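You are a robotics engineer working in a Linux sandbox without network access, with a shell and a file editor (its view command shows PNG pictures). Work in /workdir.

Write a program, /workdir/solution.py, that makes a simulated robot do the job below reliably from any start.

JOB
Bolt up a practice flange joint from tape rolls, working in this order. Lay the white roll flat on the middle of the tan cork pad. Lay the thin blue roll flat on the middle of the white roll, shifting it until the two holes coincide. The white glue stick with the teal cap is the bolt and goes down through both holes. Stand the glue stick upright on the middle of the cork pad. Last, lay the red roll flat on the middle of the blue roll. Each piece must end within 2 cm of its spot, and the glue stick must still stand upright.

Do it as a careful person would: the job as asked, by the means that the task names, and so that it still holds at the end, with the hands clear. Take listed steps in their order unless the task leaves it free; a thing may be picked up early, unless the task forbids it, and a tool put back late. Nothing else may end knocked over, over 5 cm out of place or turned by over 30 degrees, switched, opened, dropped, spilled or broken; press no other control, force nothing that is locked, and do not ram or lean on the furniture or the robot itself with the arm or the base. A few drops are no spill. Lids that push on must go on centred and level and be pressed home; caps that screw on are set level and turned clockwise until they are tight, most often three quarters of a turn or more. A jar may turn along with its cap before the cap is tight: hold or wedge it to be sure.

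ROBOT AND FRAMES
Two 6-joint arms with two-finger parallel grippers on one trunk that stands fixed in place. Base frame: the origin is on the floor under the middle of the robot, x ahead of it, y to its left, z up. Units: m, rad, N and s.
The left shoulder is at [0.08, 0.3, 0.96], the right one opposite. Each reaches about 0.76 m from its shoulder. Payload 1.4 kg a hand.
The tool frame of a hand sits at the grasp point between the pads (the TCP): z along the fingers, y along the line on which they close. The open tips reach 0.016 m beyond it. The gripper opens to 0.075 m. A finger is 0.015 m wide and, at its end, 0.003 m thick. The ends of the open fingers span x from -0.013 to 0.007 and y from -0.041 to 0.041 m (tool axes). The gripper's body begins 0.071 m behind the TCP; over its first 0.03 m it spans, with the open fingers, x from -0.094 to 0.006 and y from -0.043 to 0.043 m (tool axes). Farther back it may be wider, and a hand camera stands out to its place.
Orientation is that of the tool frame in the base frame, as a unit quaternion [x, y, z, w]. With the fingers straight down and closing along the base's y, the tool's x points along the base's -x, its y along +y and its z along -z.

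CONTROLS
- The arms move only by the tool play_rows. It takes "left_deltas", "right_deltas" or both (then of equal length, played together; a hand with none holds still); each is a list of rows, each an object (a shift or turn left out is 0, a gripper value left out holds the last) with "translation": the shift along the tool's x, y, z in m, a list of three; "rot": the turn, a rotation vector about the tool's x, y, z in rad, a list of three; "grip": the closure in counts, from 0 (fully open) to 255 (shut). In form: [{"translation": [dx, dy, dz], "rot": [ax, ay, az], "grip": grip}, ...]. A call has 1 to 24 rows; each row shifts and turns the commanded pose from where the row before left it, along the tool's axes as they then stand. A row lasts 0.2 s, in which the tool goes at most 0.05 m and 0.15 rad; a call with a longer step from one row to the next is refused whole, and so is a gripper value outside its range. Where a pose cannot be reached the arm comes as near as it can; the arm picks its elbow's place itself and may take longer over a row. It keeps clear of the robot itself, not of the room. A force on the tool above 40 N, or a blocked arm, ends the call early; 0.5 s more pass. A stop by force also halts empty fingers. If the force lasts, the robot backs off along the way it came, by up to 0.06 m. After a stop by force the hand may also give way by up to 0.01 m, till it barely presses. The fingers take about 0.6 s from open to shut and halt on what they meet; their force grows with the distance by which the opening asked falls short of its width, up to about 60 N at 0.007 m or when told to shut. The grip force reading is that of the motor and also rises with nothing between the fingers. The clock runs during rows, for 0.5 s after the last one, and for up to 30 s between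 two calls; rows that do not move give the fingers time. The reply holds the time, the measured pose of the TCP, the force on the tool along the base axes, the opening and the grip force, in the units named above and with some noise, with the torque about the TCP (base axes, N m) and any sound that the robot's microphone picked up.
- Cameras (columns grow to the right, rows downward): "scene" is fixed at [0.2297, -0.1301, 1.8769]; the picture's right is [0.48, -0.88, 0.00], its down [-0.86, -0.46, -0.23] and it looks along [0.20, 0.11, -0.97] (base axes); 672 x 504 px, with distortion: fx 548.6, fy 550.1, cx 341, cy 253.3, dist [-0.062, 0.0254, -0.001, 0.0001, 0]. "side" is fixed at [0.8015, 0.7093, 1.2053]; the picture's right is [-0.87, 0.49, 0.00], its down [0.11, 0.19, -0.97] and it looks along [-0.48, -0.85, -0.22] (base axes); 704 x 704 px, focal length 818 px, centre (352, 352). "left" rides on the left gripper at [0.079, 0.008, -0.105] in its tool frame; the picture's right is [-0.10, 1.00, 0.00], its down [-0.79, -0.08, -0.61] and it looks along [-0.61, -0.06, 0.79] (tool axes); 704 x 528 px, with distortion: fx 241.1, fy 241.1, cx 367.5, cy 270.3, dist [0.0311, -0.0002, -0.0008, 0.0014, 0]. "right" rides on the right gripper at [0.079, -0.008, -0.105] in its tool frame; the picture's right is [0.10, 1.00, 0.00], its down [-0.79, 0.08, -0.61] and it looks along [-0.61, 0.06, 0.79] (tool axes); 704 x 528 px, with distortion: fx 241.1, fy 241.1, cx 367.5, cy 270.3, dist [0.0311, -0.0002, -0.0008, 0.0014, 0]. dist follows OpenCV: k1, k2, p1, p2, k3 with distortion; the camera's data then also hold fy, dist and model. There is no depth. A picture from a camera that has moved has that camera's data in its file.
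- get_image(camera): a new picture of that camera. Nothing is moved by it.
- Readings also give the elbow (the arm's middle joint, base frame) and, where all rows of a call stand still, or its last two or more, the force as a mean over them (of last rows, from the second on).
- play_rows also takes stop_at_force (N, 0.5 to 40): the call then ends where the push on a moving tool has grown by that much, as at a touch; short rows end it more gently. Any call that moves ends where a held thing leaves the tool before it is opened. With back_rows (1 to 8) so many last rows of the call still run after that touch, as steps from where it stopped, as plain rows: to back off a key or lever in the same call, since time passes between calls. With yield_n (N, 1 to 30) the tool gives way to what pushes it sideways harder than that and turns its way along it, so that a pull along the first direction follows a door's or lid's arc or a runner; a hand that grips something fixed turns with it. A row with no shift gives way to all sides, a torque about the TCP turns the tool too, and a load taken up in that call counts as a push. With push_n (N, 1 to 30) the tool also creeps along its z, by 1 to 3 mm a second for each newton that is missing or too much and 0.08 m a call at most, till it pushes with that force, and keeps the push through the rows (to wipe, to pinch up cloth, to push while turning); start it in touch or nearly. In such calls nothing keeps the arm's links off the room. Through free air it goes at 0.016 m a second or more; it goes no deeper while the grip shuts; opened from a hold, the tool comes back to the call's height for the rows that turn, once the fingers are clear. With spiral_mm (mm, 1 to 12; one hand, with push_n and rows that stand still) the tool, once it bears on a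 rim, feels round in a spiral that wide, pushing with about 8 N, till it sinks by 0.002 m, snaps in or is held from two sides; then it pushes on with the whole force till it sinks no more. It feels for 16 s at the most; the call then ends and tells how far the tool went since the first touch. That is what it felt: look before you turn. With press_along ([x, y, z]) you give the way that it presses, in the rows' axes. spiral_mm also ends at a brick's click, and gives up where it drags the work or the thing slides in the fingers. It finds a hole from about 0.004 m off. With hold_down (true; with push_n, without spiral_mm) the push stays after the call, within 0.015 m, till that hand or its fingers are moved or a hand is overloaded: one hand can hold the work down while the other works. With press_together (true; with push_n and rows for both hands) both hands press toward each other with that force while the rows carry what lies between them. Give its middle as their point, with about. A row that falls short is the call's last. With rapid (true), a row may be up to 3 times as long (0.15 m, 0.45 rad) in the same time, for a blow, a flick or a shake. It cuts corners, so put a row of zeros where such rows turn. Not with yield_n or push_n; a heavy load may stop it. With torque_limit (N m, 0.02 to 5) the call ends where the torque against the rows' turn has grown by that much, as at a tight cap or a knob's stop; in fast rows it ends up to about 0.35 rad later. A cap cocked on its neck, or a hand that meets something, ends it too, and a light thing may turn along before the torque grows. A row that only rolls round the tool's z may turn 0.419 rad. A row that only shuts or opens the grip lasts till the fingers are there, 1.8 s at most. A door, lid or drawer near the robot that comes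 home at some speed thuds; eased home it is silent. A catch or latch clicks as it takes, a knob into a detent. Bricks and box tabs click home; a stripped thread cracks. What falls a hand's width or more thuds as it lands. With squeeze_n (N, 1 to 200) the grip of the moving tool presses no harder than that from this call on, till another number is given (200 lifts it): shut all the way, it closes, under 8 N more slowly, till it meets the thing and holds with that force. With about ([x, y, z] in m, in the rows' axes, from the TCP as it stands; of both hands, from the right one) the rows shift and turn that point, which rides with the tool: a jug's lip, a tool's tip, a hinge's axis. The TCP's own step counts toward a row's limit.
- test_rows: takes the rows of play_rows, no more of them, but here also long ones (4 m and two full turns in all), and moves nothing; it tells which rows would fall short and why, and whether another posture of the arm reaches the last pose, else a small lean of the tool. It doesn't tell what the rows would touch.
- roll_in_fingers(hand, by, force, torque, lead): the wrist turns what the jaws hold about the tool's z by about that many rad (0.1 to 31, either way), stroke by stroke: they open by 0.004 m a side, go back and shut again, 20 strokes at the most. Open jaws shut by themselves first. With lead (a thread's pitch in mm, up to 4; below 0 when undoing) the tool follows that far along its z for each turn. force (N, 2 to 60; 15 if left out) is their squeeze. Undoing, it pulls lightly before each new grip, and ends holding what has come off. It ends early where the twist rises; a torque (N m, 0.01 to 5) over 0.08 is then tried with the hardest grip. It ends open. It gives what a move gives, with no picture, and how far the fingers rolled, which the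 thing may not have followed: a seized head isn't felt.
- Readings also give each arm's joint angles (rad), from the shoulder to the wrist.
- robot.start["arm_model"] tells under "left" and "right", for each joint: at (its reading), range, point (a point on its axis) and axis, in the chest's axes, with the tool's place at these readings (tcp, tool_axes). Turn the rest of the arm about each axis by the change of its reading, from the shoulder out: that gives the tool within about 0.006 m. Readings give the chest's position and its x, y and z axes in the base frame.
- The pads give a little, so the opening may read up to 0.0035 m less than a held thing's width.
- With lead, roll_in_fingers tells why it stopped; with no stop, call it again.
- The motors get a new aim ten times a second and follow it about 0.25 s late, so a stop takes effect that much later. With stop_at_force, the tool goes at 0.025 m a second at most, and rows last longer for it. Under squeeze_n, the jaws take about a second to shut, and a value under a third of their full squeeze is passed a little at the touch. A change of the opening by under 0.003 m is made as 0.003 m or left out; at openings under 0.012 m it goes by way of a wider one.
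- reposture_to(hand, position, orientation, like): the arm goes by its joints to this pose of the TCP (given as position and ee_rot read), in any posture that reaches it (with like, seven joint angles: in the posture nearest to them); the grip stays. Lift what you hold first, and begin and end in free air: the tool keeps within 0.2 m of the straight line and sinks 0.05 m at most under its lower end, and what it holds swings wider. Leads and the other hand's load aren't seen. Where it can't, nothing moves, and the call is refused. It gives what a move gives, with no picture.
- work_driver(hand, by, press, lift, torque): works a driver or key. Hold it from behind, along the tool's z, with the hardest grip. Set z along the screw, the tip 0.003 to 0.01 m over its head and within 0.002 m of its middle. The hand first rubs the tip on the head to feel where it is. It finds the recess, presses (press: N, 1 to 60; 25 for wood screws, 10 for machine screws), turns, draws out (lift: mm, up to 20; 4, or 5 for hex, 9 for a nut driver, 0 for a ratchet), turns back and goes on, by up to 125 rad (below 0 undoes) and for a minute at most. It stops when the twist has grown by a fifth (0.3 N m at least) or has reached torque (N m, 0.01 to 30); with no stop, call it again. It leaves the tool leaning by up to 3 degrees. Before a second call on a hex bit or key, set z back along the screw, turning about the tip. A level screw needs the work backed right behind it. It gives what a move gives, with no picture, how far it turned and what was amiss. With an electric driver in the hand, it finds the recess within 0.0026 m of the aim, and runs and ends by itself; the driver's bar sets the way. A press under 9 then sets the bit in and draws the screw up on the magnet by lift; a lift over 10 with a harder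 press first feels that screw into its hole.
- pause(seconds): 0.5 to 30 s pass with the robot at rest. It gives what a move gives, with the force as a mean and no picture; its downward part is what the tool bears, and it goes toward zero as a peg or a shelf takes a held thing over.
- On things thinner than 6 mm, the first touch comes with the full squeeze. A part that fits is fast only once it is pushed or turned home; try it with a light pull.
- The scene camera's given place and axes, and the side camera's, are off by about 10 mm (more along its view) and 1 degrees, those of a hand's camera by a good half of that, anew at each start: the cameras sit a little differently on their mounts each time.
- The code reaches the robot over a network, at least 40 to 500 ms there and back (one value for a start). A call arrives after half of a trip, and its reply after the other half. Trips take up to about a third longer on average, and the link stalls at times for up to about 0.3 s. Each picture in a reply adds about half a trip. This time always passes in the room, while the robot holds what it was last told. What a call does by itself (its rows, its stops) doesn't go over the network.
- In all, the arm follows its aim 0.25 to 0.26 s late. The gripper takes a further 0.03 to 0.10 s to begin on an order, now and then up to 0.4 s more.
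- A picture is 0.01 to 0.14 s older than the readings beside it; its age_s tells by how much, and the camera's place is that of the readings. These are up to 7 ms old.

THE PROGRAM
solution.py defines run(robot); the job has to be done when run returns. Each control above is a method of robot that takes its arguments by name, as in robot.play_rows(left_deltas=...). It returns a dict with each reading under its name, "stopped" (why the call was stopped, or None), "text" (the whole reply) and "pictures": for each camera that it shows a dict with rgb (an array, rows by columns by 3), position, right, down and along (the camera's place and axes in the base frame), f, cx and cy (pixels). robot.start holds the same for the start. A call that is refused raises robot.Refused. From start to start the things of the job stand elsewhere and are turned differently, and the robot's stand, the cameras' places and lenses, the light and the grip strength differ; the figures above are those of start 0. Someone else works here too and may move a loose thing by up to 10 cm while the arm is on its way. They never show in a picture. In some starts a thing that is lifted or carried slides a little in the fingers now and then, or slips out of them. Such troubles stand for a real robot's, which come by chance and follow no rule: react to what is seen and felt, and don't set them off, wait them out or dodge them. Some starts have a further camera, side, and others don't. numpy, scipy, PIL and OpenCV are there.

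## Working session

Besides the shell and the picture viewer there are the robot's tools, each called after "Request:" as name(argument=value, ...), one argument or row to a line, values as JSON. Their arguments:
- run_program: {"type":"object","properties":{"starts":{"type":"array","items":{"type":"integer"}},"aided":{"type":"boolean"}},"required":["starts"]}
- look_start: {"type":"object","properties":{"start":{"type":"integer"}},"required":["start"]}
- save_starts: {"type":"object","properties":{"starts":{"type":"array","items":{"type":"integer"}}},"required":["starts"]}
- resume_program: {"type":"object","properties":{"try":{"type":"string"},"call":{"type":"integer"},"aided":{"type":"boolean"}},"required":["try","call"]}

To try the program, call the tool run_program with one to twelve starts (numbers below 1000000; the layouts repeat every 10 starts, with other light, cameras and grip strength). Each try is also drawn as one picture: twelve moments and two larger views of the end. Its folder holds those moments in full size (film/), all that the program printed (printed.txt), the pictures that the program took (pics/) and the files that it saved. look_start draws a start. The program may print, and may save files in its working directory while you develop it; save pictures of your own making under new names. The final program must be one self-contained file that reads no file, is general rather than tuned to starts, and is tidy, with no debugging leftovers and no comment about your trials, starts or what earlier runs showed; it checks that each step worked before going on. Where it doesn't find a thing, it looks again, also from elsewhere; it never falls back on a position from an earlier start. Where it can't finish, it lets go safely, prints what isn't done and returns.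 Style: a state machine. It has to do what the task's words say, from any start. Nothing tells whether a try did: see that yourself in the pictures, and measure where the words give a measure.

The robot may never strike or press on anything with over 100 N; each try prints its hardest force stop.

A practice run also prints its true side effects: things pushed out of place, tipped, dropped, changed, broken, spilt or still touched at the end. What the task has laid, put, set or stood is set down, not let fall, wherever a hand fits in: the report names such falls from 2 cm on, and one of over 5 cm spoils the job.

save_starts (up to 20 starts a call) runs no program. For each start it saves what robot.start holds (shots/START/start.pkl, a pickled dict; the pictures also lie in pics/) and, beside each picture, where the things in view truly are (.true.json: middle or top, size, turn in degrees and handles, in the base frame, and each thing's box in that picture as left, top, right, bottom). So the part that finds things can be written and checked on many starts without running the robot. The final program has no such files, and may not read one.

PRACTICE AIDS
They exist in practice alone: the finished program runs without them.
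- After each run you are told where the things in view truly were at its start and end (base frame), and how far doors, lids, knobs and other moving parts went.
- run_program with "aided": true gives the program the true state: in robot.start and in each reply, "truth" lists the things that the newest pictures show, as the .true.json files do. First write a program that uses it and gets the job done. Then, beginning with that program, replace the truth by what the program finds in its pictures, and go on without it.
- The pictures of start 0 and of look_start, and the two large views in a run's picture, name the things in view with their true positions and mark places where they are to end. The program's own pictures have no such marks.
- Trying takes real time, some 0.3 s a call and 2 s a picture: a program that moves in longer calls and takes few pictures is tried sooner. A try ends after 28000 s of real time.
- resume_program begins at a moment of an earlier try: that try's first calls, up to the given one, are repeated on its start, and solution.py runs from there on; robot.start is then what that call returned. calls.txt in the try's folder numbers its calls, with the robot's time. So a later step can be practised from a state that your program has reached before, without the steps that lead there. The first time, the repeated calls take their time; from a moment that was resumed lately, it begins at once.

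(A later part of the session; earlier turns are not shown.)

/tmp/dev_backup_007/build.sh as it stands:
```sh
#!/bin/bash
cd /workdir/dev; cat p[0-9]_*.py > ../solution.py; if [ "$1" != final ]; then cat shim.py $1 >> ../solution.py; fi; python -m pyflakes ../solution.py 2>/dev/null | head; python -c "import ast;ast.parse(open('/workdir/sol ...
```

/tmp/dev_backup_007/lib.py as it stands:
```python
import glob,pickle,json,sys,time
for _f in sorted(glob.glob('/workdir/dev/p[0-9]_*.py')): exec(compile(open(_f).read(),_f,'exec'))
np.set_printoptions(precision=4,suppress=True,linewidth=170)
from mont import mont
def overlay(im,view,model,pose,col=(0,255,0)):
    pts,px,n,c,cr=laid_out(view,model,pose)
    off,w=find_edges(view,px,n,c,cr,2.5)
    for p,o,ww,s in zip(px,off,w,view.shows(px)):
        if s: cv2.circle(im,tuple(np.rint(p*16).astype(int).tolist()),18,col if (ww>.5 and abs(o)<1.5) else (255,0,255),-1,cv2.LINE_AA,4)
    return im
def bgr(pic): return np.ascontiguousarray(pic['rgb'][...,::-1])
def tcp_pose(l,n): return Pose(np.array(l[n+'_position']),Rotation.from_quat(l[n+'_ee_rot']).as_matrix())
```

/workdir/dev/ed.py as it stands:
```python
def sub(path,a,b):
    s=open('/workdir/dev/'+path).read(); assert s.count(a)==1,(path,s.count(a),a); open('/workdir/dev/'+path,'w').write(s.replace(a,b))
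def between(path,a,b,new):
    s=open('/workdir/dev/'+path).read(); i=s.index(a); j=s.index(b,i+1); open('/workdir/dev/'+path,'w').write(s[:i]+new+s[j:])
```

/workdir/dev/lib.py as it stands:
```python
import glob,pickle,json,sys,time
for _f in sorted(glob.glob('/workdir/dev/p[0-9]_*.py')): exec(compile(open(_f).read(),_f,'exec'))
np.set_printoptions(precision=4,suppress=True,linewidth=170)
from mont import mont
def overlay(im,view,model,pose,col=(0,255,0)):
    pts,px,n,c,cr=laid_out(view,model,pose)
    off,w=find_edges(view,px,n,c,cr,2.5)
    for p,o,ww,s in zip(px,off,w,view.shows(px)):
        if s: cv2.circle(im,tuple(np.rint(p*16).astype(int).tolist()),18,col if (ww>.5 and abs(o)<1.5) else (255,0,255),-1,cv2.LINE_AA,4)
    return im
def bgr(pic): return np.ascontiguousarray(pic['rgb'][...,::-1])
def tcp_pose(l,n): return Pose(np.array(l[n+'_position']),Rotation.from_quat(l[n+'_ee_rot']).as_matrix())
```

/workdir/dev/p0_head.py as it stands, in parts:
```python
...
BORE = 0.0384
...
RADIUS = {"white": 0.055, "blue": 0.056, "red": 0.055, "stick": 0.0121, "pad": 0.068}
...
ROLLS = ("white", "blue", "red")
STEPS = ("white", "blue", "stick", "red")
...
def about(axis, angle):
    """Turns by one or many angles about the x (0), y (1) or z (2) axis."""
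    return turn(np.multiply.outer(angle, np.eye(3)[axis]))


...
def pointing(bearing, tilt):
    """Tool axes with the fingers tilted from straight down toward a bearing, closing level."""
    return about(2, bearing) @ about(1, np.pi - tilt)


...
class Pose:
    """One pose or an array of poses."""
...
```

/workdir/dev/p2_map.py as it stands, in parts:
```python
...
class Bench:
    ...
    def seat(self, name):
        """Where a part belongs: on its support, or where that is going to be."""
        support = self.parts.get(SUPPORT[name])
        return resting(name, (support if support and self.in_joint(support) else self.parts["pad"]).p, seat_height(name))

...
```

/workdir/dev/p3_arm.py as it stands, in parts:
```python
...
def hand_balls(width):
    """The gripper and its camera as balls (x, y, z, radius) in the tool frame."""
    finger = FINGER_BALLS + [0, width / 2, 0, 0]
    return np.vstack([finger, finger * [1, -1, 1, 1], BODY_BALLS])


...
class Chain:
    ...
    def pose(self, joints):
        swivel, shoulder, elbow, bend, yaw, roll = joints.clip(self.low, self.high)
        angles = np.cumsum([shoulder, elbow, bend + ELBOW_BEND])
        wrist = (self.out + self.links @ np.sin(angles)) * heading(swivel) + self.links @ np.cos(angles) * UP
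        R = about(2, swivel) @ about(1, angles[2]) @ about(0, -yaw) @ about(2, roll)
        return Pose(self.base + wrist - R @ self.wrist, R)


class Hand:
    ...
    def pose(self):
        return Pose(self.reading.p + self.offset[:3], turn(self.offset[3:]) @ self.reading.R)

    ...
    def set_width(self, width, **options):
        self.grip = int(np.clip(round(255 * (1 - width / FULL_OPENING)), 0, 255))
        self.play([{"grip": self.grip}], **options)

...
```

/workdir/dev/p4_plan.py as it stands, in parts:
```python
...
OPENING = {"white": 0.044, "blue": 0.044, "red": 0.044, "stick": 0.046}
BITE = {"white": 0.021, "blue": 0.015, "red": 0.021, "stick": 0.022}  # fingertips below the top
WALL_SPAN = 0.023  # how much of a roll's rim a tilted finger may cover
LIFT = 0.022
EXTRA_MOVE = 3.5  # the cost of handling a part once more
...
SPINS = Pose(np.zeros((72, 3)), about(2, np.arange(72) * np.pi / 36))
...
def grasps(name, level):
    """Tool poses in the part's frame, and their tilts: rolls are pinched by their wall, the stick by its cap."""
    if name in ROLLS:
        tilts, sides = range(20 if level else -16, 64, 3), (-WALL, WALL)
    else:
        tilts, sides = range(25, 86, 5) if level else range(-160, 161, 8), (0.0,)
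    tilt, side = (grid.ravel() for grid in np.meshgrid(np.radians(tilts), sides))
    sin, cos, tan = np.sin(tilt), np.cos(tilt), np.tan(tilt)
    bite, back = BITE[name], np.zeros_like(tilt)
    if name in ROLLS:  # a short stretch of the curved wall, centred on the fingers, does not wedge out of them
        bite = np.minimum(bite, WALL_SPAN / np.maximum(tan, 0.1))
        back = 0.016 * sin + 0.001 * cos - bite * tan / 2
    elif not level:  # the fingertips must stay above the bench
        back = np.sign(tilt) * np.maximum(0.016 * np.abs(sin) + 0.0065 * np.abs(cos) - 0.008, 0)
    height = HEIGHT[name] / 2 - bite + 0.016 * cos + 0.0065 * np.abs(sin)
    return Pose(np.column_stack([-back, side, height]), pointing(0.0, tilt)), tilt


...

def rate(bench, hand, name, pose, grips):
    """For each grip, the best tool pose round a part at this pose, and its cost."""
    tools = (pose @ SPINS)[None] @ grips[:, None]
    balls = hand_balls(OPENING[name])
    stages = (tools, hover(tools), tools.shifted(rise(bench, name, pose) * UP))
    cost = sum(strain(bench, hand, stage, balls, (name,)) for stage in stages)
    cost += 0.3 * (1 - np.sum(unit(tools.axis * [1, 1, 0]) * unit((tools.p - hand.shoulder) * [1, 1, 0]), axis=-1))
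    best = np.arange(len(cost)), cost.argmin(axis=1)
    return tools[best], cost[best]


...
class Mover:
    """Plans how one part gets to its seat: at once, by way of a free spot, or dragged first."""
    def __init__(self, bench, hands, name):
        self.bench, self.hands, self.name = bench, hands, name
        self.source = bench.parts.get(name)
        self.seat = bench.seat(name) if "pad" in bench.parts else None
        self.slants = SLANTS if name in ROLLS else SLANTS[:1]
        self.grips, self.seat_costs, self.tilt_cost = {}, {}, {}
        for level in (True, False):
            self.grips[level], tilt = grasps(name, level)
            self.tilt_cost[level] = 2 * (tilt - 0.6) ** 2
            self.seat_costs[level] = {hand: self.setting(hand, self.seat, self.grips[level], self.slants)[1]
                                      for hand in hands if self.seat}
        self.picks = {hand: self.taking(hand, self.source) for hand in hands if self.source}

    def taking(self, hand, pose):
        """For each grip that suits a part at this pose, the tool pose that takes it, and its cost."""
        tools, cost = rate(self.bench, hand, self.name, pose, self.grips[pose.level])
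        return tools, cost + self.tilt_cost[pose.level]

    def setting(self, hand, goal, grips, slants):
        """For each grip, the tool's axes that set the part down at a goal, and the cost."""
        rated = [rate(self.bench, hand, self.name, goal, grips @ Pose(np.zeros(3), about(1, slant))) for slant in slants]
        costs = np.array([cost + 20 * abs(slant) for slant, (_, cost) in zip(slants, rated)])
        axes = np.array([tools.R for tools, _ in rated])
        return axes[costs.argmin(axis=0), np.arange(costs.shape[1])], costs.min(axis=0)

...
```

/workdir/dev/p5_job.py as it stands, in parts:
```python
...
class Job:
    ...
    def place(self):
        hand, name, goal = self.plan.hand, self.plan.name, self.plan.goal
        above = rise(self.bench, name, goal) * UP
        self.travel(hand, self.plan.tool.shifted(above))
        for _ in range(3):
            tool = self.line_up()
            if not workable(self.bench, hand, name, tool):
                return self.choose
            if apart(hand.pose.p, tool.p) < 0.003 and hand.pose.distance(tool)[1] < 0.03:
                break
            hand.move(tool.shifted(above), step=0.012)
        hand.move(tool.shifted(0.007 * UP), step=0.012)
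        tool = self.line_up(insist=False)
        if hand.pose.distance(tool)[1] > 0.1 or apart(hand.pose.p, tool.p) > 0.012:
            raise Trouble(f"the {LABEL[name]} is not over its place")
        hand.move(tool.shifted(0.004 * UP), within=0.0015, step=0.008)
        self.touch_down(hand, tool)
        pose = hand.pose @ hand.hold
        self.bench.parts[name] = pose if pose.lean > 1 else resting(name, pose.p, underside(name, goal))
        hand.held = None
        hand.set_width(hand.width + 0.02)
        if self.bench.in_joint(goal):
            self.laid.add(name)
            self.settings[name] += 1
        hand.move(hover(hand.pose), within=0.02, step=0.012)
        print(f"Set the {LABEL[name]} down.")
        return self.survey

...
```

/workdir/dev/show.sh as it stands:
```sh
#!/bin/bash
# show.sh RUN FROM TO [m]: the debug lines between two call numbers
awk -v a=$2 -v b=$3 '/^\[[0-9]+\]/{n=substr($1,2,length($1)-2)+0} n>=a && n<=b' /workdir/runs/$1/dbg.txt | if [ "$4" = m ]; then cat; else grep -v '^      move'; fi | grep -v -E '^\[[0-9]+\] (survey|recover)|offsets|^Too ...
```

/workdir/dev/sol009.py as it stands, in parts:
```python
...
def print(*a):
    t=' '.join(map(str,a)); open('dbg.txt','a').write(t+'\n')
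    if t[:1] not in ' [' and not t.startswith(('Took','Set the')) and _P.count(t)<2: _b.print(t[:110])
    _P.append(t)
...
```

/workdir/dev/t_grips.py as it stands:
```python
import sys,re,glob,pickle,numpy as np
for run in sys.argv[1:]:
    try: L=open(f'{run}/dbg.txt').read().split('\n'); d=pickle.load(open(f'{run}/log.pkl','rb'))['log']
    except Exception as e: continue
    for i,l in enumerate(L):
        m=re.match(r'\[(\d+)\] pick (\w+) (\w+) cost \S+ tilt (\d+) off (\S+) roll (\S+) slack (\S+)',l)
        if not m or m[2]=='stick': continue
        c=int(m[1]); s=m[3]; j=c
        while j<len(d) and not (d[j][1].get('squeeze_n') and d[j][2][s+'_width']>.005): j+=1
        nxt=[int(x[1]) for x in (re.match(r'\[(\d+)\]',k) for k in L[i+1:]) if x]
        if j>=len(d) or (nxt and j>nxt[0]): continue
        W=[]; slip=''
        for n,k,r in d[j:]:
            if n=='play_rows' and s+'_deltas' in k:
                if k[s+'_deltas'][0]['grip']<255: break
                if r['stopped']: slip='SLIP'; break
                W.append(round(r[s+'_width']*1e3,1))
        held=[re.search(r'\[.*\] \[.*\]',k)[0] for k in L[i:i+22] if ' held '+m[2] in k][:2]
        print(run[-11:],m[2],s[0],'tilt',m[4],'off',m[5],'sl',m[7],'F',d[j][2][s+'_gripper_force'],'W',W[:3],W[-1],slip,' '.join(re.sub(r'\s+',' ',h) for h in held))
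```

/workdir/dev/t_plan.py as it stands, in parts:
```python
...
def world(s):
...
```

```bash
cd /workdir/dev; ./show.sh 013_start39 100 400 | cut -c1-200 | grep -v 'ov[0-9]* [Tbwr]' | head -70; ls ../runs/013_start47 ../runs/013_start47/film
```

```text
    ov29 map {'red': [820, -171, 924], 'pad': [631, -18, 904], 'white': [634, -14, 932], 'blue': [638, -17, 969], 'stick': [635, -18, 956]} miss {'white': 4.4, 'blue': 4.0, 'stick': 3.8}
[106] drag red right cost 12.34 tilt 62 off -12 roll 62 slack 8 goal [ 720 -166  924]
Drew the red roll nearer.
    ov33 map {'red': [718, -174, 924], 'pad': [631, -18, 904], 'white': [634, -14, 932], 'blue': [638, -17, 969], 'stick': [635, -18, 956]} miss {'white': 4.4, 'blue': 3.9, 'stick': 3.9}
[121] pick red right cost 1.30 tilt 62 off -7 roll 0 slack 51 goal [ 638  -17 1005]
    !! call 134 stopped in row 1 (right hand): the held thing left the tool; the commanded pose is now the measured one []
Trouble: the right arm stopped: stopped in row 1 (right hand): the held thing left the tool; the commanded pose is now the measured one.
The red roll has slipped out of the fingers.
    ov37 map {'pad': [631, -18, 904], 'white': [634, -14, 932], 'blue': [638, -17, 969], 'stick': [635, -18, 956], 'red': [724, -170, 924]} miss {'white': 4.4, 'blue': 3.9, 'stick': 3.9}
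[139] pick red right cost 1.43 tilt 62 off -12 roll 0 slack 43 goal [ 638  -17 1005]
    ov held red 0.94/64 s0 [ 2 -2  0] [-0.2  0.2  0. ] w 0.015
    ov41 map {'pad': [631, -18, 904], 'white': [634, -14, 932], 'blue': [638, -17, 969], 'stick': [635, -18, 956]} miss {'white': 4.4, 'blue': 4.0, 'stick': 3.8}
[152] place red right cost 0.40 tilt 62 off -17 roll 0 slack 46 goal [ 638  -17 1005]
    !! call 153 stopped in row 7 (right hand): the held thing left the tool; the commanded pose is now the measured one []
Trouble: the right arm stopped: stopped in row 7 (right hand): the held thing left the tool; the commanded pose is now the measured one.
The red roll has slipped out of the fingers.
    ov42 map {'pad': [631, -18, 904], 'white': [634, -14, 932], 'blue': [638, -17, 969], 'stick': [635, -18, 956], 'red': [675, -179, 924]} miss {'white': 4.4, 'blue': 3.9, 'stick': 3.9}
[158] pick red right cost 1.43 tilt 62 off -1 roll 0 slack 84 goal [ 638  -17 1005]
    ov held red 0.93/63 s0 [ 3 -1  0] [-0.3 -0.7 -0. ] w 0.0155
    ov46 map {'pad': [631, -18, 904], 'white': [634, -14, 932], 'blue': [638, -17, 969], 'stick': [635, -18, 956]} miss {'white': 4.4, 'blue': 3.9, 'stick': 3.8}
[172] place red right cost 0.66 tilt 61 off -17 roll 0 slack 40 goal [ 638  -17 1005]
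    ov held red 0.79/63 s0 [0 0 0] [-0.1 -0.  -0. ] w 0.0152
    ov held red 0.82/63 s0 [0 0 0] [ 0.2 -0.1 -0. ] w 0.0152
    ov held red 0.79/63 s0 [0 0 0] [-0.1 -0.2 -0. ] w 0.0152
      touch 2 calls at [5 1 0] hold [20 43 15] lean 1.9
    ov50 map {'pad': [631, -18, 904], 'white': [634, -14, 932], 'blue': [638, -17, 970], 'stick': [635, -18, 956], 'red': [641, -15, 1005]} miss {'white': 4.4, 'blue': 4.1, 'stick': 4.0, 'red': 3.7}
The joint is done.
 cpu 45 calls 192
../runs/013_start47:
calls.txt
dbg.txt
film
film.png
log.pkl
ov001_scene.jpg
ov002_look.jpg
ov003_look.jpg
ov004_scene.jpg
ov005_white.jpg
ov006_scene.jpg
ov007_white.jpg
ov008_white.jpg
ov009_white.jpg
ov010_scene.jpg
ov011_pad.jpg
ov012_pad.jpg
ov013_scene.jpg
ov014_blue.jpg
ov015_blue.jpg
ov016_blue.jpg
ov017_scene.jpg
ov018_held.jpg
ov019_white.jpg
ov020_white.jpg
ov021_white.jpg
ov022_white.jpg
ov023_scene.jpg
ov024_stick.jpg
ov025_stick.jpg
ov026_stick.jpg
ov027_scene.jpg
ov028_blue.jpg
ov029_blue.jpg
ov030_blue.jpg
ov031_scene.jpg
ov032_red.jpg
ov033_red.jpg
ov034_red.jpg
ov035_scene.jpg
ov036_red.jpg
ov037_red.jpg
ov038_red.jpg
ov039_scene.jpg
ov040_red.jpg
ov041_red.jpg
ov042_red.jpg
ov043_scene.jpg
ov044_scene.jpg
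ov045_stick.jpg
ov046_stick.jpg
ov047_stick.jpg
ov048_scene.jpg
ov049_look.jpg
ov050_look.jpg
ov051_look.jpg
ov052_scene.jpg
ov053_blue.jpg
ov054_blue.jpg
ov055_blue.jpg
ov056_scene.jpg
ov057_white.jpg
ov058_white.jpg
ov059_scene.jpg
ov060_stick.jpg
ov061_stick.jpg
ov062_stick.jpg
ov063_scene.jpg
ov064_blue.jpg
ov065_blue.jpg
ov066_blue.jpg
ov067_scene.jpg
ov068_red.jpg
ov069_red.jpg
ov070_red.jpg
ov071_scene.jpg
ov072_scene.jpg
ov073_red.jpg
ov074_red.jpg
ov075_red.jpg
ov076_scene.jpg
ov077_blue.jpg
ov078_blue.jpg
ov079_blue.jpg
ov080_scene.jpg
pics
printed.txt
solution.py

../runs/013_start47/film:
00_0s.png
01_29s.png
02_58s.png
03_91s.png
04_124s.png
05_172s.png
06_242s.png
07_298s.png
08_358s.png
09_404s.png
10_453s.png
11_480s.png
```

```bash
cd /workdir/dev; python3 t_grips.py ../runs/01[012]_* | sort -k2,2 -k5,5n | grep -v ' white '; python3 t_grips.py ../runs/01[012]_* | grep ' white ' | sort -k5,5n | cut -c1-150; cat t_plan.py
```

```text
012_start25 blue l tilt 38 off -1 sl 67 F 54.8 W [16.4, 16.4, 16.4] 16.4  [ 5 -2 0] [ 0.4 -0.9 -0. ] [0 0 0] [0. 0.1 0. ]
012_start30 blue l tilt 47 off 13 sl 45 F 59.9 W [18.1, 18.1, 18.1] 18.1  [ 3 -1 0] [ 0.1 -0.3 -0. ] [0 0 0] [-0. -0.3 -0. ]
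/010_start7 blue l tilt 50 off -30 sl 38 F 53.7 W [18.2, 18.2, 18.2] 18.2  [ 5 -5 0] [-0. -0.6 -0. ] [ 0 0 -1] [-1.2 -2.4 0. ]
/010_start8 blue l tilt 50 off -2 sl 116 F 51.2 W [18.2, 18.2, 18.2] 18.2  [ 7 -5 1] [-0.5 0.6 -0. ] [0 0 0] [-0.2 0.1 -0. ]
/011_start7 blue l tilt 50 off -30 sl 38 F 52.6 W [18.5, 18.5, 18.5] 18.5  [ 7 -4 0] [-0.1 -0.7 0. ] [0 0 0] [ 0.1 -0.2 -0. ]
/011_start8 blue l tilt 50 off -2 sl 116 F 50.4 W [18.8, 18.8, 18.8] 18.8  [ 5 -3 0] [-0.1 0.5 -0. ] [0 0 0] [-0.1 -0.1 0. ]
010_start17 blue l tilt 50 off -25 sl 35 F 53.3 W [14.9, 14.9, 14.9] 14.9  [16 -7 4] [-0.6 -1.3 0. ] [0 0 0] [ 0.1 -0. -0. ]
011_start17 blue l tilt 50 off -25 sl 34 F 53.1 W [19.1, 19.1, 19.1] 19.1  [4 0 1] [-0.1 -0.3 0. ] [0 0 0] [ 0. -0.2 -0. ]
012_start27 blue l tilt 50 off -26 sl 42 F 53.2 W [19.0, 19.0, 18.6] 18.6  [ 5 -2 0] [ 0.1 -0.4 -0. ] [ 1 0 -1] [-1.7 -3. -0. ]
012_start28 blue r tilt 50 off 12 sl 38 F 50.6 W [16.6, 16.6, 16.6] 16.6  [5 4 1] [ 0.8 -0.2 -0. ] [0 0 0] [ 0.1 -0.1 -0. ]
/010_start2 blue l tilt 53 off 2 sl 143 F 58.2 W [17.4, 17.4, 17.4] 17.4  [ 8 -4 2] [ 0.6 -1.5 0. ] [-1 0 0] [-0.2 -0.2 0. ]
/010_start3 blue r tilt 53 off -2 sl 105 F 54.3 W [17.9, 17.9, 17.9] 17.1  [ 1 2 -1] [0.2 0.1 0. ] [ 1 1 -1] [ 2.9 -3.4 0. ]
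/010_start3 blue r tilt 53 off 4 sl 26 F 53.9 W [18.2, 18.2, 18.2] 18.2  [7 3 0] [-0.1 -0.3 0. ] [0 0 0] [-0.2 -0. 0. ]
/011_start3 blue r tilt 53 off 4 sl 23 F 53.4 W [19.4, 19.0, 19.0] 19.0  [5 2 1] [ 1.1 -1.6 -0. ] [ 1 0 -1] [0.5 0.3 0. ]
/011_start9 blue l tilt 53 off 35 sl 55 F 56.7 W [17.5, 17.5, 17.5] 17.3  [3 3 1] [-0. -0.4 -0. ] [0 0 0] [ 0. -0.1 0. ]
010_start13 blue r tilt 53 off 4 sl 23 F 54.2 W [18.8, 18.8, 18.8] 18.8  [4 3 0] [-0.1 -0.4 -0. ] [0 0 0] [ 0.1 0.5 -0. ]
011_start13 blue r tilt 53 off 4 sl 24 F 54.4 W [18.7, 18.7, 18.7] 18.7  [5 3 0] [ 0.4 -0.7 -0. ] [0 0 0] [-0.1 0. -0. ]
011_start19 blue l tilt 53 off 34 sl 53 F 57.1 W [16.6, 16.6, 16.6] 16.6  [6 1 1] [ 0. -0.7 0. ] [0 0 0] [0.1 0.2 0. ]
012_start22 blue r tilt 53 off 12 sl 37 F 58.3 W [17.6, 17.6, 17.6] 17.6  [4 4 1] [ 0.3 -0.2 -0. ] [0 0 0] [0.1 0.3 0. ]
012_start23 blue r tilt 53 off 11 sl 16 F 53.7 W [18.7, 18.7, 18.7] 18.7  [4 4 2] [ 0.6 -0.8 0. ] [0 0 0] [ 0.2 -0. -0. ]
012_start23 blue r tilt 53 off 9 sl 37 F 53.7 W [18.3, 17.9, 17.9] 17.9 SLIP [7 6 2] [ 2.2 -2.1 -0. ]
012_start24 blue l tilt 53 off -4 sl 61 F 53.1 W [18.3, 18.3, 18.3] 18.3  [ 7 -1 1] [-0.2 -0.3 0. ] [0 0 0] [ 0.1 0.1 -0. ]
012_start26 blue l tilt 53 off 19 sl 37 F 59.3 W [17.7, 17.7, 17.7] 17.7  [ 6 -3 1] [-0. -0.3 -0. ] [0 0 0] [-0.3 -0.1 0. ]
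012_start29 blue l tilt 53 off 35 sl 57 F 57.0 W [18.3, 18.3, 18.3] 18.3  [ 1 -2 1] [-0.5 -0.4 -0. ] [0 0 0] [ 0.1 -0. 0. ]
012_start31 blue l tilt 53 off 26 sl 41 F 51.0 W [19.3, 19.3, 19.3] 19.0  [5 2 1] [ 0.2 -0.3 -0. ] [0 0 0] [-0. -0. 0.]
012_start32 blue r tilt 53 off 12 sl 42 F 57.9 W [17.4, 17.4, 17.4] 17.4  [2 2 0] [ 0.1 -0. 0. ] [0 0 0] [0. 0.1 0. ]
012_start33 blue r tilt 53 off 4 sl 21 F 54.0 W [18.5, 18.5, 18.5] 18.5  [8 5 0] [ 0.5 -0.8 -0. ] [0 0 0] [-0.1 -0.1 -0. ]
/010_start3 blue r tilt 76 off -37 sl 44 F 53.5 W [17.9, 17.9, 17.9] 17.1  [2 2 0] [ 1.7 0.6 -0.2] [ 2 -1 -2] [-2.6 -1.4 0.5]
012_start30 red r tilt 38 off 0 sl 75 F 60.4 W [18.6, 18.6, 18.6] 18.6  [4 1 0] [-0.2 -0.3 0. ] [-1 -1 0] [-0.1 0. 0. ]
012_start25 red r tilt 50 off 7 sl 48 F 55.0 W [21.7, 21.7, 21.7] 21.7  [2 2 0] [-0. -0.1 -0. ] [ 0 0 -1] [-0.3 0.5 -0. ]
012_start26 red r tilt 53 off 17 sl 37 F 58.5 W [22.0, 22.0, 22.0] 22.0  [1 3 1] [ 0. -0.2 -0. ] [0 0 0] [-0.1 0.5 0. ]
/010_start8 red r tilt 56 off 15 sl 32 F 50.8 W [21.8, 21.5, 21.5] 21.5  [-2 2 -1] [ 1.1 -0.6 -0. ] [0 0 0] [0.2 0.2 0. ]
/011_start7 red r tilt 56 off -9 sl 43 F 53.0 W [20.8, 20.5, 20.5] 17.0  [-4 -4 0] [-0.2 -0.1 0. ] [ 9 4 -3] [ 0.1 -10.9 -0. ]
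/011_start8 red r tilt 56 off 15 sl 33 F 51.1 W [22.1, 22.1, 22.1] 21.8  [-1 1 -1] [ 1.1 -0.2 -0. ] [0 0 0] [ 0.5 0. -0. ]
012_start22 red r tilt 56 off 13 sl 36 F 58.0 W [17.6, 17.6, 17.5] 17.5  [0 3 1] [ 0.2 -0.3 0. ] [ 0 0 -1] [-0.1 0.5 0. ]
012_start32 red r tilt 56 off -14 sl 41 F 57.5 W [22.5, 22.5, 22.5] 22.2  [ 2 -2 0] [0.1 0.5 0. ] [0 0 0] [-0.2 0.5 -0. ]
/010_start2 red r tilt 59 off 13 sl 38 F 57.6 W [21.1, 19.2, 19.2] 18.9  [1 5 0] [ 4.2 -3.3 -0. ] [0 0 0] [-0.1 0.1 0. ]
/010_start3 red r tilt 59 off -1 sl 85 F 53.8 W [22.4, 20.9, 20.9] 19.4  [ 5 3 -2] [ 1.7 -4.5 0. ] [0 0 0] [ 0. -0. -0.]
/010_start3 red r tilt 59 off -2 sl 85 F 53.5 W [19.4, 17.1, 16.7] 16.7  [ 7 3 -3] [ 2. -8.2 0. ] [0 0 0] [0.1 0. 0. ]
/010_start3 red r tilt 59 off 13 sl 57 F 54.0 W [19.8, 17.5, 16.3] 16.3  [8 3 0] [ 4.2 -9.1 -0.3] [0 0 0] [-0.1 0.1 -0. ]
/011_start3 red r tilt 59 off 14 sl 44 F 53.6 W [18.6, 16.7, 16.7] 16.3  [6 2 0] [ 4.6 -4.6 -0.1] [ 1 0 -1] [-0.1 0.2 0. ]
/011_start9 red r tilt 59 off -15 sl 34 F 56.8 W [23.0, 23.0, 23.0] 22.9  [ 1 -1 1] [-0.4 -0.6 -0. ] [0 0 0] [ 0.1 -0.1 -0. ]
011_start13 red r tilt 59 off 13 sl 29 F 53.8 W [19.1, 18.5, 18.5] 15.2  [ 0 2 -1] [ 1. -0.4 0. ] [ 6 4 -2] [ 6.6 -4.3 0. ]
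011_start13 red r tilt 59 off 15 sl 43 F 54.0 W [21.5, 20.2, 19.4] 17.0  [ 1 1 -4] [ 6.6 -2.8 -0.1] [3 2 1] [ 0. -4.1 -0.3]
011_start17 red r tilt 59 off -9 sl 26 F 52.9 W [21.1, 18.4, 18.2] 18.0  [ 6 0 -1] [-0.7 -9.2 0.1] [0 0 1] [ 0.3 -0.7 -0. ]
011_start19 red r tilt 59 off -15 sl 35 F 56.9 W [23.0, 23.0, 23.0] 23.0  [-2 -2 -1] [-0.6 0.8 -0. ] [0 0 1] [ 0.6 -0.9 -0. ]
012_start23 red r tilt 59 off 15 sl 18 F 53.9 W [21.8, 20.3, 19.9] 19.9 SLIP [-2 4 0] [ 6.7 -3.3 -0. ]
012_start23 red r tilt 59 off 26 sl 28 F 54.1 W [21.5, 18.7, 18.7] 18.7  [ 7 4 -1] [ 5. -7.1 -0. ] [0 0 0] [0.2 0. 0. ]
012_start24 red r tilt 59 off -11 sl 40 F 53.3 W [22.8, 22.8, 22.8] 22.8  [ 1 -1 0] [-0.1 0.1 -0. ] [0 0 0] [ 0. 0.4 -0. ]
012_start27 red r tilt 59 off 18 sl 32 F 52.6 W [19.0, 18.6, 18.6] 18.6 SLIP [-3 4 -1] [ 0.8 -0.1 -0. ]
012_start27 red r tilt 59 off 26 sl 39 F 53.4 W [20.1, 20.1, 19.8] 19.8  [-2 3 -1] [ 0.6 -0.1 -0. ] [0 0 0] [ 0.3 -0. 0. ]
012_start28 red r tilt 59 off 14 sl 40 F 50.8 W [23.9, 23.9, 23.8] 23.6  [-6 0 1] [ 0.7 -1.3 -0. ] [ 0 0 -1] [ 0.5 -0. -0. ]
012_start31 red r tilt 59 off 15 sl 10 F 51.1 W [24.9, 22.1, 22.1] 21.6  [ 4 4 -1] [ 2.9 -6.1 -0. ] [ 0 0 -1] [-0.3 0.6 0. ]
012_start33 red r tilt 59 off 18 sl 41 F 53.5 W [22.1, 21.7, 21.7] 20.9  [ 0 2 -1] [ 2.1 -1. -0. ] [ 1 2 -2] [ 3.5 -0.2 0.1]
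012_start26 white r tilt 35 off -2 sl 97 F 59.1 W [20.9, 20.9, 20.9] 20.9  [3 1 1] [-0.1 0.1 0. ] [0 0 0] [-0. -0. 0.]
012_start30 white r tilt 35 off -0 sl 190 F 59.1 W [15.4, 15.4, 15.1] 15.1  [3 2 1] [-0.2 -0.3 0. ] [ 2 1 -3] [ 1.5 -2.7 -0. ]
/010_start8 white r tilt 41 off 1 sl 114 F 51.0 W [15.2, 15.2, 15.2] 15.2  [3 2 1] [-0.3 -0.3 -0. ] [0 0 0] [ 0.1 0. -0. ]
/011_start8 white r tilt 41 off 1 sl 115 F 50.7 W [15.2, 15.2, 15.2] 15.2  [0 3 1] [-0.6 -0.3 -0. ] [0 0 0] [ 0. 0.2 -0. ]
012_start28 white r tilt 41 off -16 sl 55 F 50.8 W [20.2, 20.2, 20.2] 20.2  [ 3 1 -1] [-0.3 -0.1 0. ] [0 0 0] [0.1 0. 0. ]
012_start25 white r tilt 44 off -1 sl 96 F 54.9 W [15.7, 15.7, 15.7] 15.6  [-2 4 0] [-0. -0.3 -0. ] [0 0 0] [ 0.4 -0.2 -0. ]
012_start27 white r tilt 44 off 2 sl 137 F 52.4 W [16.0, 16.0, 15.6] 15.2  [0 2 1] [-0.4 -0.5 0. ] [ 1 2 -1] [ 3.1 -1.3 -0. ]
/010_start2 white r tilt 47 off 0 sl 56 F 58.1 W [22.3, 22.3, 22.3] 22.3  [1 3 1] [-0.2 -0. -0. ] [0 0 0] [ 0.2 -0. 0. ]
/010_start7 white r tilt 47 off -0 sl 75 F 52.8 W [16.3, 16.3, 16.3] 15.5  [2 3 0] [ 0.1 -0.2 0. ] [0 0 0] [ 0.4 -0.5 -0. ]
/011_start7 white r tilt 47 off -2 sl 146 F 53.1 W [16.0, 16.0, 16.0] 15.2  [1 4 0] [ 0.1 -0.1 -0. ] [ 2 1 -1] [ 2.5 -3.6 0. ]
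010_start17 white r tilt 47 off -2 sl 145 F 53.1 W [15.8, 15.8, 15.8] 15.7  [1 4 1] [ 0.7 -0.3 0. ] [0 0 0] [ 0.1 -0. -0. ]
011_start17 white r tilt 47 off -2 sl 145 F 53.6 W [16.7, 16.6, 16.6] 16.4  [0 5 1] [ 0.6 -0.4 -0. ] [0 0 0] [ 0.4 -0.2 0. ]
012_start22 white r tilt 47 off 2 sl 125 F 58.1 W [21.8, 21.8, 21.8] 21.8  [2 2 1] [0.1 0. 0. ] [0 0 0] [ 0.1 -0. -0. ]
012_start32 white r tilt 47 off 2 sl 132 F 58.8 W [21.3, 21.3, 21.3] 21.3  [1 3 0] [-0.1 -0.4 0. ] [0 0 0] [-0.6 0.6 0. ]
012_start31 white r tilt 50 off 2 sl 147 F 51.2 W [20.7, 20.2, 20.2] 19.9  [ 0 2 -1] [ 2.8 -0.5 -0. ] [0 0 0] [ 0.4 -0.1 0. ]
/010_start3 white r tilt 53 off -2 sl 159 F 53.2 W [22.8, 22.8, 22.8] 22.8  [ 0 1 -1] [-0. -0.1 0. ] [0 0 0] [-0.2 -0.2 0. ]
/010_start9 white r tilt 53 off 2 sl 129 F 56.5 W [20.3, 19.4, 19.4] 19.3  [ 3 -2 -3] [-2.8 -3.5 -0. ] [0 0 0] [-0.5 -0.3 0. ]
/011_start3 white r tilt 53 off -2 sl 160 F 53.7 W [22.4, 22.4, 22.4] 22.4  [ 1 1 -1] [0.1 0.3 0. ] [0 0 0] [ 0.1 -0. -0. ]
/011_start9 white r tilt 53 off 2 sl 129 F 56.6 W [20.9, 20.7, 20.7] 20.5  [ 0 -2 0] [-0.8 -1.7 -0. ] [0 0 0] [-0.4 -0.3 0. ]
010_start13 white r tilt 53 off -2 sl 160 F 53.8 W [22.7, 22.7, 22.7] 22.7  [1 3 0] [-0.4 -0.1 -0. ] [0 0 0] [-0.1 0. 0. ]
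010_start19 white r tilt 53 off -13 sl 47 F 56.7 W [22.7, 22.7, 22.7] 22.7  [ 1 -2 0] [ 0. -0.4 -0. ] [0 0 0] [-0.1 0.4 -0. ]
011_start13 white r tilt 53 off 5 sl 121 F 54.5 W [22.4, 22.4] 22.4 SLIP [0 0 0] [-0.4 -0.1 0. ]
011_start13 white r tilt 53 off 9 sl 113 F 53.8 W [22.9, 22.9, 22.9] 22.9  [0 0 0] [-0.4 -0.1 0. ] [0 0 0] [ 0. -0.1 -0. ]
011_start19 white r tilt 53 off 2 sl 130 F 57.3 W [21.1, 21.1, 21.1] 20.8  [-1 -4 1] [-0.5 -0.5 -0. ] [0 0 0] [-0.2 -0.2 0. ]
012_start23 white r tilt 53 off -1 sl 164 F 54.5 W [23.0, 23.0, 23.0] 22.2  [1 4 1] [-0.4 -0.1 0. ] [0 0 0] [-0.1 -0. 0. ]
012_start24 white r tilt 53 off 2 sl 87 F 53.0 W [19.5, 18.9, 18.9] 18.6  [-1 2 -2] [ 3.2 -1.2 -0. ] [0 0 0] [ 0.2 0.1 -0. ]
012_start33 white r tilt 53 off -2 sl 159 F 54.4 W [23.0, 23.0, 23.0] 22.9  [1 0 0] [-0. -0.1 0. ] [0 0 0] [-0. -0. -0.]
/010_start3 white r tilt 56 off -8 sl 59 F 54.1 W [20.9, 19.0, 19.0] 17.5  [ 1 -4 -4] [-4.3 -4.8 -0. ] [0 0 0] [ 0.3 -0.3 0. ]
012_start29 white r tilt 56 off 7 sl 136 F 57.3 W [19.5, 18.6, 18.3] 18.3  [ 2 -1 0] [-2.2 -3.2 0. ] [0 0 1] [-0.1 -0.9 -0. ]
from lib import *
from base import things
class R: pass
def world(s):
    d=pickle.load(open(f'../shots/{s}/start.pkl','rb')); r=R(); r.start=d
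    T=things({'truth':json.load(open(f'../shots/{s}/pics/000_scene.true.json'))}); T['stick']=T.pop('glue')
    p=d['pictures']['scene']; cam=camera_pose(p); v=View(p,cam); b=Bench()
    cam=overhead_pose(p); v=View(p,cam); f=b.find(v,'white'); v=View(p,cam.shifted(T['white']-f.p))
    b.parts={k:Pose(c,np.eye(3)) for k,c in T.items()}; b.parts['pad']=b.find(v,'pad')
    hands=[Hand(r,n) for n in('left','right')]
    for h in hands: h.doubt*=0.01; h.hide_in(v)
    b.map_things(v)
    return b,hands
def desc(p):
    if p is None: return 'NONE'
    z=p.tool.axis; rad=p.tool.p-p.hand.shoulder
    return f"{p.hand.side[0]} cost {p.cost:.2f} tilt {np.degrees(np.arccos(-z[2])):.0f} off {np.degrees(np.arctan2(z[1],z[0])-np.arctan2(rad[1],rad[0])):.0f} roll {np.degrees(np.arcsin(p.tool.R[2,1])):.0f} slack {p.hand.slack(p.tool)*1e3:.0f} goal {p.goal.p[:2].round(3)}"
if __name__=='__main__':
  for s in map(int,sys.argv[1:]):
    b,hands=world(s); h=hands[0]
    for name in STEPS:
        for it in range(3):
            t0=time.time(); p=next_move(b,hands,name); kind='none' if p is None else 'WAY '+p.name if p.name!=name else 'drag' if p.dragged else 'direct' if apart(p.goal.p,b.seat(name).p)<.001 else 'relay'
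            print(s,name,kind,desc(p),round(time.time()-t0,1))
            if p is None: break
            b.parts[p.name]=p.goal
            if kind=='direct': break
```

View /workdir/runs/013_start47/ov042_red.jpg

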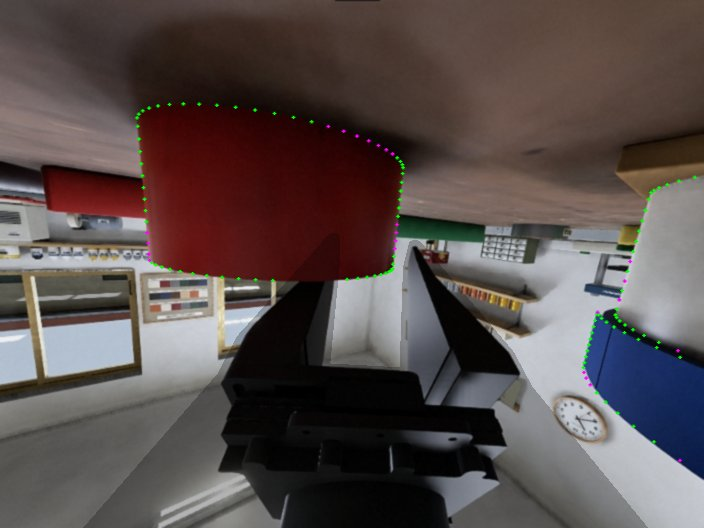

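```bash
cd /workdir/dev; export OMP_NUM_THREADS=1; cp -r /workdir/dev /workdir/dev_bak013 2>/dev/null; python3 - <<'E'
from ed import *
sub('p4_plan.py','BITE = {"white": 0.021, "blue": 0.015, "red": 0.021, "stick": 0.022}  # fingertips below the top\nWALL_SPAN = 0.023  # how much of a roll\'s rim a tilted finger may cover\n',
'BITE = {"white": 0.026, "blue": 0.016, "red": 0.024, "stick": 0.022}  # fingertips below the top\nRELEASE = 0.02  # how far the fingers open to let go\n')
sub('p4_plan.py','''    """Tool poses in the part's frame, and their tilts: rolls are pinched by their wall, the stick by its cap."""''',
'''    """Tool poses in the part's frame, and their costs: rolls are pinched by their wall, the stick by its cap."""''')
sub('p4_plan.py','''    if name in ROLLS:  # a short stretch of the curved wall, centred on the fingers, does not wedge out of them
        bite = np.minimum(bite, WALL_SPAN / np.maximum(tan, 0.1))
''','''    if name in ROLLS:  # much tilted fingers must bite less deeply, or the curved wall wedges out of them
        bite = np.minimum(bite, 0.04 / np.maximum(tan, 0.1) ** 2)
''')
sub('p4_plan.py','''    return Pose(np.column_stack([-back, side, height]), pointing(0.0, tilt)), tilt
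''','''    cost = 2 * (tilt - 0.6) ** 2 + 200 * (BITE[name] - bite)
    return Pose(np.column_stack([-back, side, height]), pointing(0.0, tilt)), cost
''')
sub('p4_plan.py','''            self.grips[level], tilt = grasps(name, level)
            self.tilt_cost[level] = 2 * (tilt - 0.6) ** 2
''','''            self.grips[level], self.grip_costs[level] = grasps(name, level)
''')
sub('p4_plan.py','self.grips, self.seat_costs, self.tilt_cost = {}, {}, {}','self.grips, self.grip_costs, self.seat_costs = {}, {}, {}')
sub('p4_plan.py','''        tools, cost = rate(self.bench, hand, self.name, pose, self.grips[pose.level])
        return tools, cost + self.tilt_cost[pose.level]''','''        tools, cost = rate(self.bench, hand, self.name, pose, self.grips[pose.level], OPENING[self.name])
        return tools, cost + self.grip_costs[pose.level]''')
sub('p4_plan.py','''def rate(bench, hand, name, pose, grips):''','''def rate(bench, hand, name, pose, grips, width):''')
sub('p4_plan.py','''    tools = (pose @ SPINS)[None] @ grips[:, None]
    balls = hand_balls(OPENING[name])
''','''    tools = (pose @ SPINS)[None] @ grips[:, None]
    balls = hand_balls(width)
''')
sub('p4_plan.py','''        rated = [rate(self.bench, hand, self.name, goal, grips @ Pose(np.zeros(3), about(1, slant))) for slant in slants]
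''','''        width = RELEASE + (RADIUS[self.name] - BORE if self.name in ROLLS else 2 * RADIUS[self.name])
        rated = [rate(self.bench, hand, self.name, goal, grips @ Pose(np.zeros(3), about(1, slant)), width)
                 for slant in slants]
''')
sub('p5_job.py','''        hand.held = None
        hand.set_width(hand.width + 0.02)
''','''        hand.held = None
        hand.set_width(hand.width + RELEASE)
''')
E
./build.sh; (python3 t_plan.py 0 1 2 3 4 > /tmp/a.txt &  python3 t_plan.py 5 6 7 8 9 > /tmp/b.txt; wait); cat /tmp/a.txt /tmp/b.txt
```

```text
0 white direct r cost 0.05 tilt 35 off -0 roll 0 slack 186 goal [ 0.471 -0.044] 0.6
0 blue direct l cost 1.19 tilt 44 off -13 roll 0 slack 44 goal [ 0.471 -0.044] 0.5
0 stick direct l cost 1.05 tilt 50 off 1 roll 0 slack 163 goal [ 0.471 -0.044] 0.1
0 red direct r cost 0.49 tilt 38 off 2 roll 0 slack 77 goal [ 0.471 -0.044] 0.4
1 white direct r cost 0.46 tilt 50 off 2 roll 0 slack 137 goal [0.586 0.012] 0.4
1 blue direct l cost 2.25 tilt 50 off 27 roll 0 slack 37 goal [0.586 0.012] 0.3
1 stick direct l cost 1.61 tilt 60 off 2 roll 0 slack 180 goal [0.586 0.012] 0.1
1 red direct r cost 5.61 tilt 62 off 10 roll 0 slack 17 goal [0.586 0.012] 1.5
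2 white direct r cost 0.10 tilt 44 off 2 roll 0 slack 130 goal [ 0.571 -0.055] 0.3
2 blue direct r cost 1.62 tilt 50 off 11 roll 0 slack 43 goal [ 0.571 -0.055] 0.4
2 stick direct l cost 1.92 tilt 65 off -2 roll 0 slack 170 goal [ 0.571 -0.055] 0.1
2 red drag r cost 8.71 tilt 58 off 12 roll -58 slack 23 goal [ 0.667 -0.222] 1.3
2 red direct r cost 0.69 tilt 50 off -3 roll 0 slack 48 goal [ 0.571 -0.055] 0.2
3 white direct r cost 0.59 tilt 50 off -1 roll 0 slack 161 goal [ 0.644 -0.109] 0.2
3 blue drag l cost 10.77 tilt 46 off -0 roll 0 slack 41 goal [0.579 0.095] 2.5
3 blue direct r cost 2.85 tilt 53 off -1 roll 0 slack 28 goal [ 0.644 -0.109] 0.2
3 stick direct r cost 1.83 tilt 65 off 1 roll 0 slack 118 goal [ 0.644 -0.109] 0.0
3 red drag r cost 15.62 tilt 58 off -25 roll 58 slack 4 goal [ 0.742 -0.269] 0.6
3 red direct r cost 3.95 tilt 62 off 14 roll 0 slack 31 goal [ 0.644 -0.109] 0.2
4 white direct r cost 1.02 tilt 50 off 2 roll 0 slack 111 goal [0.602 0.008] 0.3
4 blue direct l cost 1.92 tilt 50 off -8 roll 0 slack 54 goal [0.602 0.008] 0.2
4 stick direct l cost 1.83 tilt 65 off 2 roll 0 slack 181 goal [0.602 0.008] 0.0
4 red direct r cost 5.75 tilt 62 off 12 roll 0 slack 16 goal [0.602 0.008] 1.3
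5 white direct r cost 0.15 tilt 47 off 2 roll 0 slack 123 goal [0.529 0.033] 0.3
5 blue direct l cost 1.12 tilt 38 off -1 roll 0 slack 74 goal [0.529 0.033] 0.3
5 stick direct l cost 1.08 tilt 50 off 2 roll 0 slack 125 goal [0.529 0.033] 0.0
5 red drag r cost 8.82 tilt 58 off -24 roll 58 slack 25 goal [ 0.648 -0.113] 1.0
5 red direct r cost 0.86 tilt 50 off -8 roll 0 slack 46 goal [0.529 0.033] 0.2
6 white direct r cost 0.05 tilt 35 off -2 roll 0 slack 104 goal [ 0.446 -0.092] 0.5
6 blue direct l cost 2.09 tilt 50 off 14 roll 0 slack 31 goal [ 0.446 -0.092] 0.5
6 stick direct l cost 1.21 tilt 55 off 0 roll 0 slack 180 goal [ 0.446 -0.092] 0.1
6 red direct r cost 0.99 tilt 53 off 12 roll 0 slack 44 goal [ 0.446 -0.092] 0.4
7 white direct r cost 0.14 tilt 47 off -2 roll 0 slack 150 goal [ 0.561 -0.018] 0.4
7 blue direct l cost 2.26 tilt 53 off -26 roll 0 slack 38 goal [ 0.561 -0.018] 0.3
7 stick direct l cost 1.51 tilt 60 off -2 roll 0 slack 184 goal [ 0.561 -0.018] 0.1
7 red drag r cost 12.70 tilt 64 off 12 roll -64 slack 3 goal [ 0.695 -0.16 ] 0.9
7 red direct r cost 1.82 tilt 53 off -14 roll 0 slack 27 goal [ 0.561 -0.018] 0.2
8 white direct r cost 0.07 tilt 38 off 0 roll 0 slack 107 goal [ 0.543 -0.063] 0.3
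8 blue direct r cost 1.61 tilt 50 off 12 roll 0 slack 44 goal [ 0.543 -0.063] 0.4
8 stick direct l cost 1.74 tilt 60 off 2 roll 0 slack 64 goal [ 0.543 -0.063] 0.0
8 red direct r cost 2.18 tilt 56 off 14 roll 0 slack 33 goal [ 0.543 -0.063] 0.3
9 white direct r cost 1.09 tilt 50 off 2 roll 0 slack 117 goal [ 0.62  -0.024] 0.2
9 blue direct l cost 3.76 tilt 53 off -27 roll 0 slack 72 goal [ 0.62  -0.024] 0.3
9 stick direct l cost 2.44 tilt 70 off -1 roll 0 slack 182 goal [ 0.62  -0.024] 0.0
9 red drag r cost 15.29 tilt 66 off -0 roll -66 slack 3 goal [ 0.695 -0.195] 0.7
9 red direct r cost 3.12 tilt 59 off 2 roll 0 slack 54 goal [ 0.62  -0.024] 0.2
```

```bash
cd /workdir/dev; export OMP_NUM_THREADS=1; cat > t_costs.py <<'E'
from t_plan import *
np.set_printoptions(precision=1,suppress=True,linewidth=200)
for s in map(int,sys.argv[1:]):
    b,hands=world(s)
    for name in STEPS:
        m=Mover(b,hands,name)
        if name in ROLLS:
            print(s,name,'tilts',list(range(38,64,3)))
            for h in hands:
                print('   ',h.side,'seat',m.seat_costs[True][h].reshape(2,-1)[:,6:].min(0),'take',m.picks[h][1].reshape(2,-1)[:,6:].min(0))
        b.parts[name]=b.seat(name)
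    print(hands[1].shoulder)
E
python3 t_costs.py 3 9 4 1 7
```

```text
3 white tilts [38, 41, 44, 47, 50, 53, 56, 59, 62]
    left seat [inf inf inf inf inf inf inf inf inf] take [inf inf inf inf inf inf inf inf inf]
    right seat [inf 3.2 2.2 1.2 0.4 0.  0.  0.  0.1] take [0.  0.1 0.1 0.1 0.2 0.9 2.  2.9 3.8]
3 blue tilts [38, 41, 44, 47, 50, 53, 56, 59, 62]
    left seat [inf inf inf inf inf inf inf inf 5.4] take [inf inf 4.6 2.6 2.  2.  inf inf inf]
    right seat [inf 4.2 2.7 1.7 0.7 0.4 0.4 0.3 0.2] take [inf inf inf inf inf inf inf inf inf]
3 red tilts [38, 41, 44, 47, 50, 53, 56, 59, 62]
    left seat [inf inf inf inf inf inf inf inf inf] take [inf inf inf inf inf inf inf inf inf]
    right seat [inf inf inf 4.7 3.2 2.1 1.  0.3 0.1] take [inf inf inf inf inf inf inf inf inf]
[ 0.1 -0.3  1. ]
9 white tilts [38, 41, 44, 47, 50, 53, 56, 59, 62]
    left seat [inf inf inf 3.9 2.8 1.7 0.7 0.2 0.1] take [inf inf inf inf inf inf inf inf inf]
    right seat [inf 4.4 2.9 1.9 0.9 0.3 0.  0.  0.1] take [0.  0.1 0.1 0.1 0.2 0.9 2.  2.9 3.8]
9 blue tilts [38, 41, 44, 47, 50, 53, 56, 59, 62]
    left seat [inf inf inf 4.8 3.1 2.1 1.1 0.4 0.2] take [3.5 1.6 0.9 0.9 1.2 1.7 inf inf inf]
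    right seat [inf 5.9 3.6 2.5 1.5 0.5 0.4 0.3 0.2] take [inf inf inf inf inf inf inf inf inf]
9 red tilts [38, 41, 44, 47, 50, 53, 56, 59, 62]
    left seat [inf inf inf inf inf 5.3 3.3 2.2 1. ] take [inf inf inf inf inf inf inf inf inf]
    right seat [inf inf inf inf 4.1 2.9 1.7 0.6 0.2] take [inf inf inf inf inf inf inf inf inf]
[ 0.1 -0.3  1. ]
4 white tilts [38, 41, 44, 47, 50, 53, 56, 59, 62]
    left seat [inf 3.3 2.2 1.2 0.4 0.1 0.  0.  0.1] take [inf inf inf inf inf inf inf inf inf]
    right seat [inf 4.3 2.8 1.8 0.8 0.2 0.  0.  0.1] take [0.  0.1 0.1 0.1 0.2 0.9 2.  2.9 3.8]
4 blue tilts [38, 41, 44, 47, 50, 53, 56, 59, 62]
    left seat [inf 4.3 2.7 1.7 0.7 0.4 0.4 0.3 0.2] take [inf 3.  1.3 0.9 1.2 1.7 inf inf inf]
    right seat [inf 5.7 3.5 2.4 1.4 0.5 0.4 0.3 0.2] take [inf inf inf inf inf inf inf inf inf]
4 red tilts [38, 41, 44, 47, 50, 53, 56, 59, 62]
    left seat [inf inf inf 4.7 3.2 2.1 1.  0.3 0.1] take [inf inf inf inf inf inf inf inf inf]
    right seat [inf inf inf inf 3.9 2.8 1.7 0.6 0.1] take [inf inf inf inf inf inf inf inf 5.6]
[ 0.1 -0.3  1. ]
1 white tilts [38, 41, 44, 47, 50, 53, 56, 59, 62]
    left seat [3.1 2.1 1.1 0.3 0.  0.  0.  0.  0.1] take [inf inf inf inf inf 3.6 2.8 3.  3.8]
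    right seat [inf 2.9 1.9 0.9 0.3 0.  0.  0.  0.1] take [0.  0.1 0.1 0.1 0.2 0.9 2.  2.9 3.8]
1 blue tilts [38, 41, 44, 47, 50, 53, 56, 59, 62]
    left seat [4.2 2.7 1.7 0.7 0.4 0.4 0.4 0.3 0.2] take [2.3 1.9 1.5 1.7 1.9 2.4 inf inf inf]
    right seat [6.2 3.8 2.6 1.5 0.6 0.4 0.4 0.3 0.2] take [inf inf inf inf inf inf inf inf inf]
1 red tilts [38, 41, 44, 47, 50, 53, 56, 59, 62]
    left seat [inf inf 4.7 3.1 2.1 1.1 0.4 0.2 0.1] take [inf inf inf inf inf inf inf inf inf]
    right seat [inf inf inf 4.2 3.  1.9 0.8 0.2 0.1] take [inf inf inf inf inf inf inf inf 5.5]
[ 0.1 -0.3  1. ]
7 white tilts [38, 41, 44, 47, 50, 53, 56, 59, 62]
    left seat [2.7 1.7 0.7 0.2 0.  0.  0.  0.  0.1] take [inf inf inf inf inf inf inf 5.4 4.6]
    right seat [1.4 0.4 0.1 0.  0.  0.  0.  0.  0.1] take [0.  0.1 0.1 0.1 0.2 0.9 2.  2.9 3.8]
7 blue tilts [38, 41, 44, 47, 50, 53, 56, 59, 62]
    left seat [3.5 2.4 1.3 0.5 0.4 0.4 0.4 0.3 0.2] take [inf inf inf 3.7 2.2 1.9 inf inf inf]
    right seat [2.1 1.  0.4 0.4 0.4 0.4 0.4 0.3 0.2] take [inf inf inf inf inf inf inf inf inf]
7 red tilts [38, 41, 44, 47, 50, 53, 56, 59, 62]
    left seat [inf inf 3.9 2.8 1.8 0.8 0.3 0.2 0.1] take [inf inf inf inf inf inf inf inf inf]
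    right seat [5.7 3.6 2.6 1.6 0.7 0.4 0.3 0.2 0.1] take [inf inf inf inf inf inf inf inf inf]
[ 0.1 -0.3  1. ]
```

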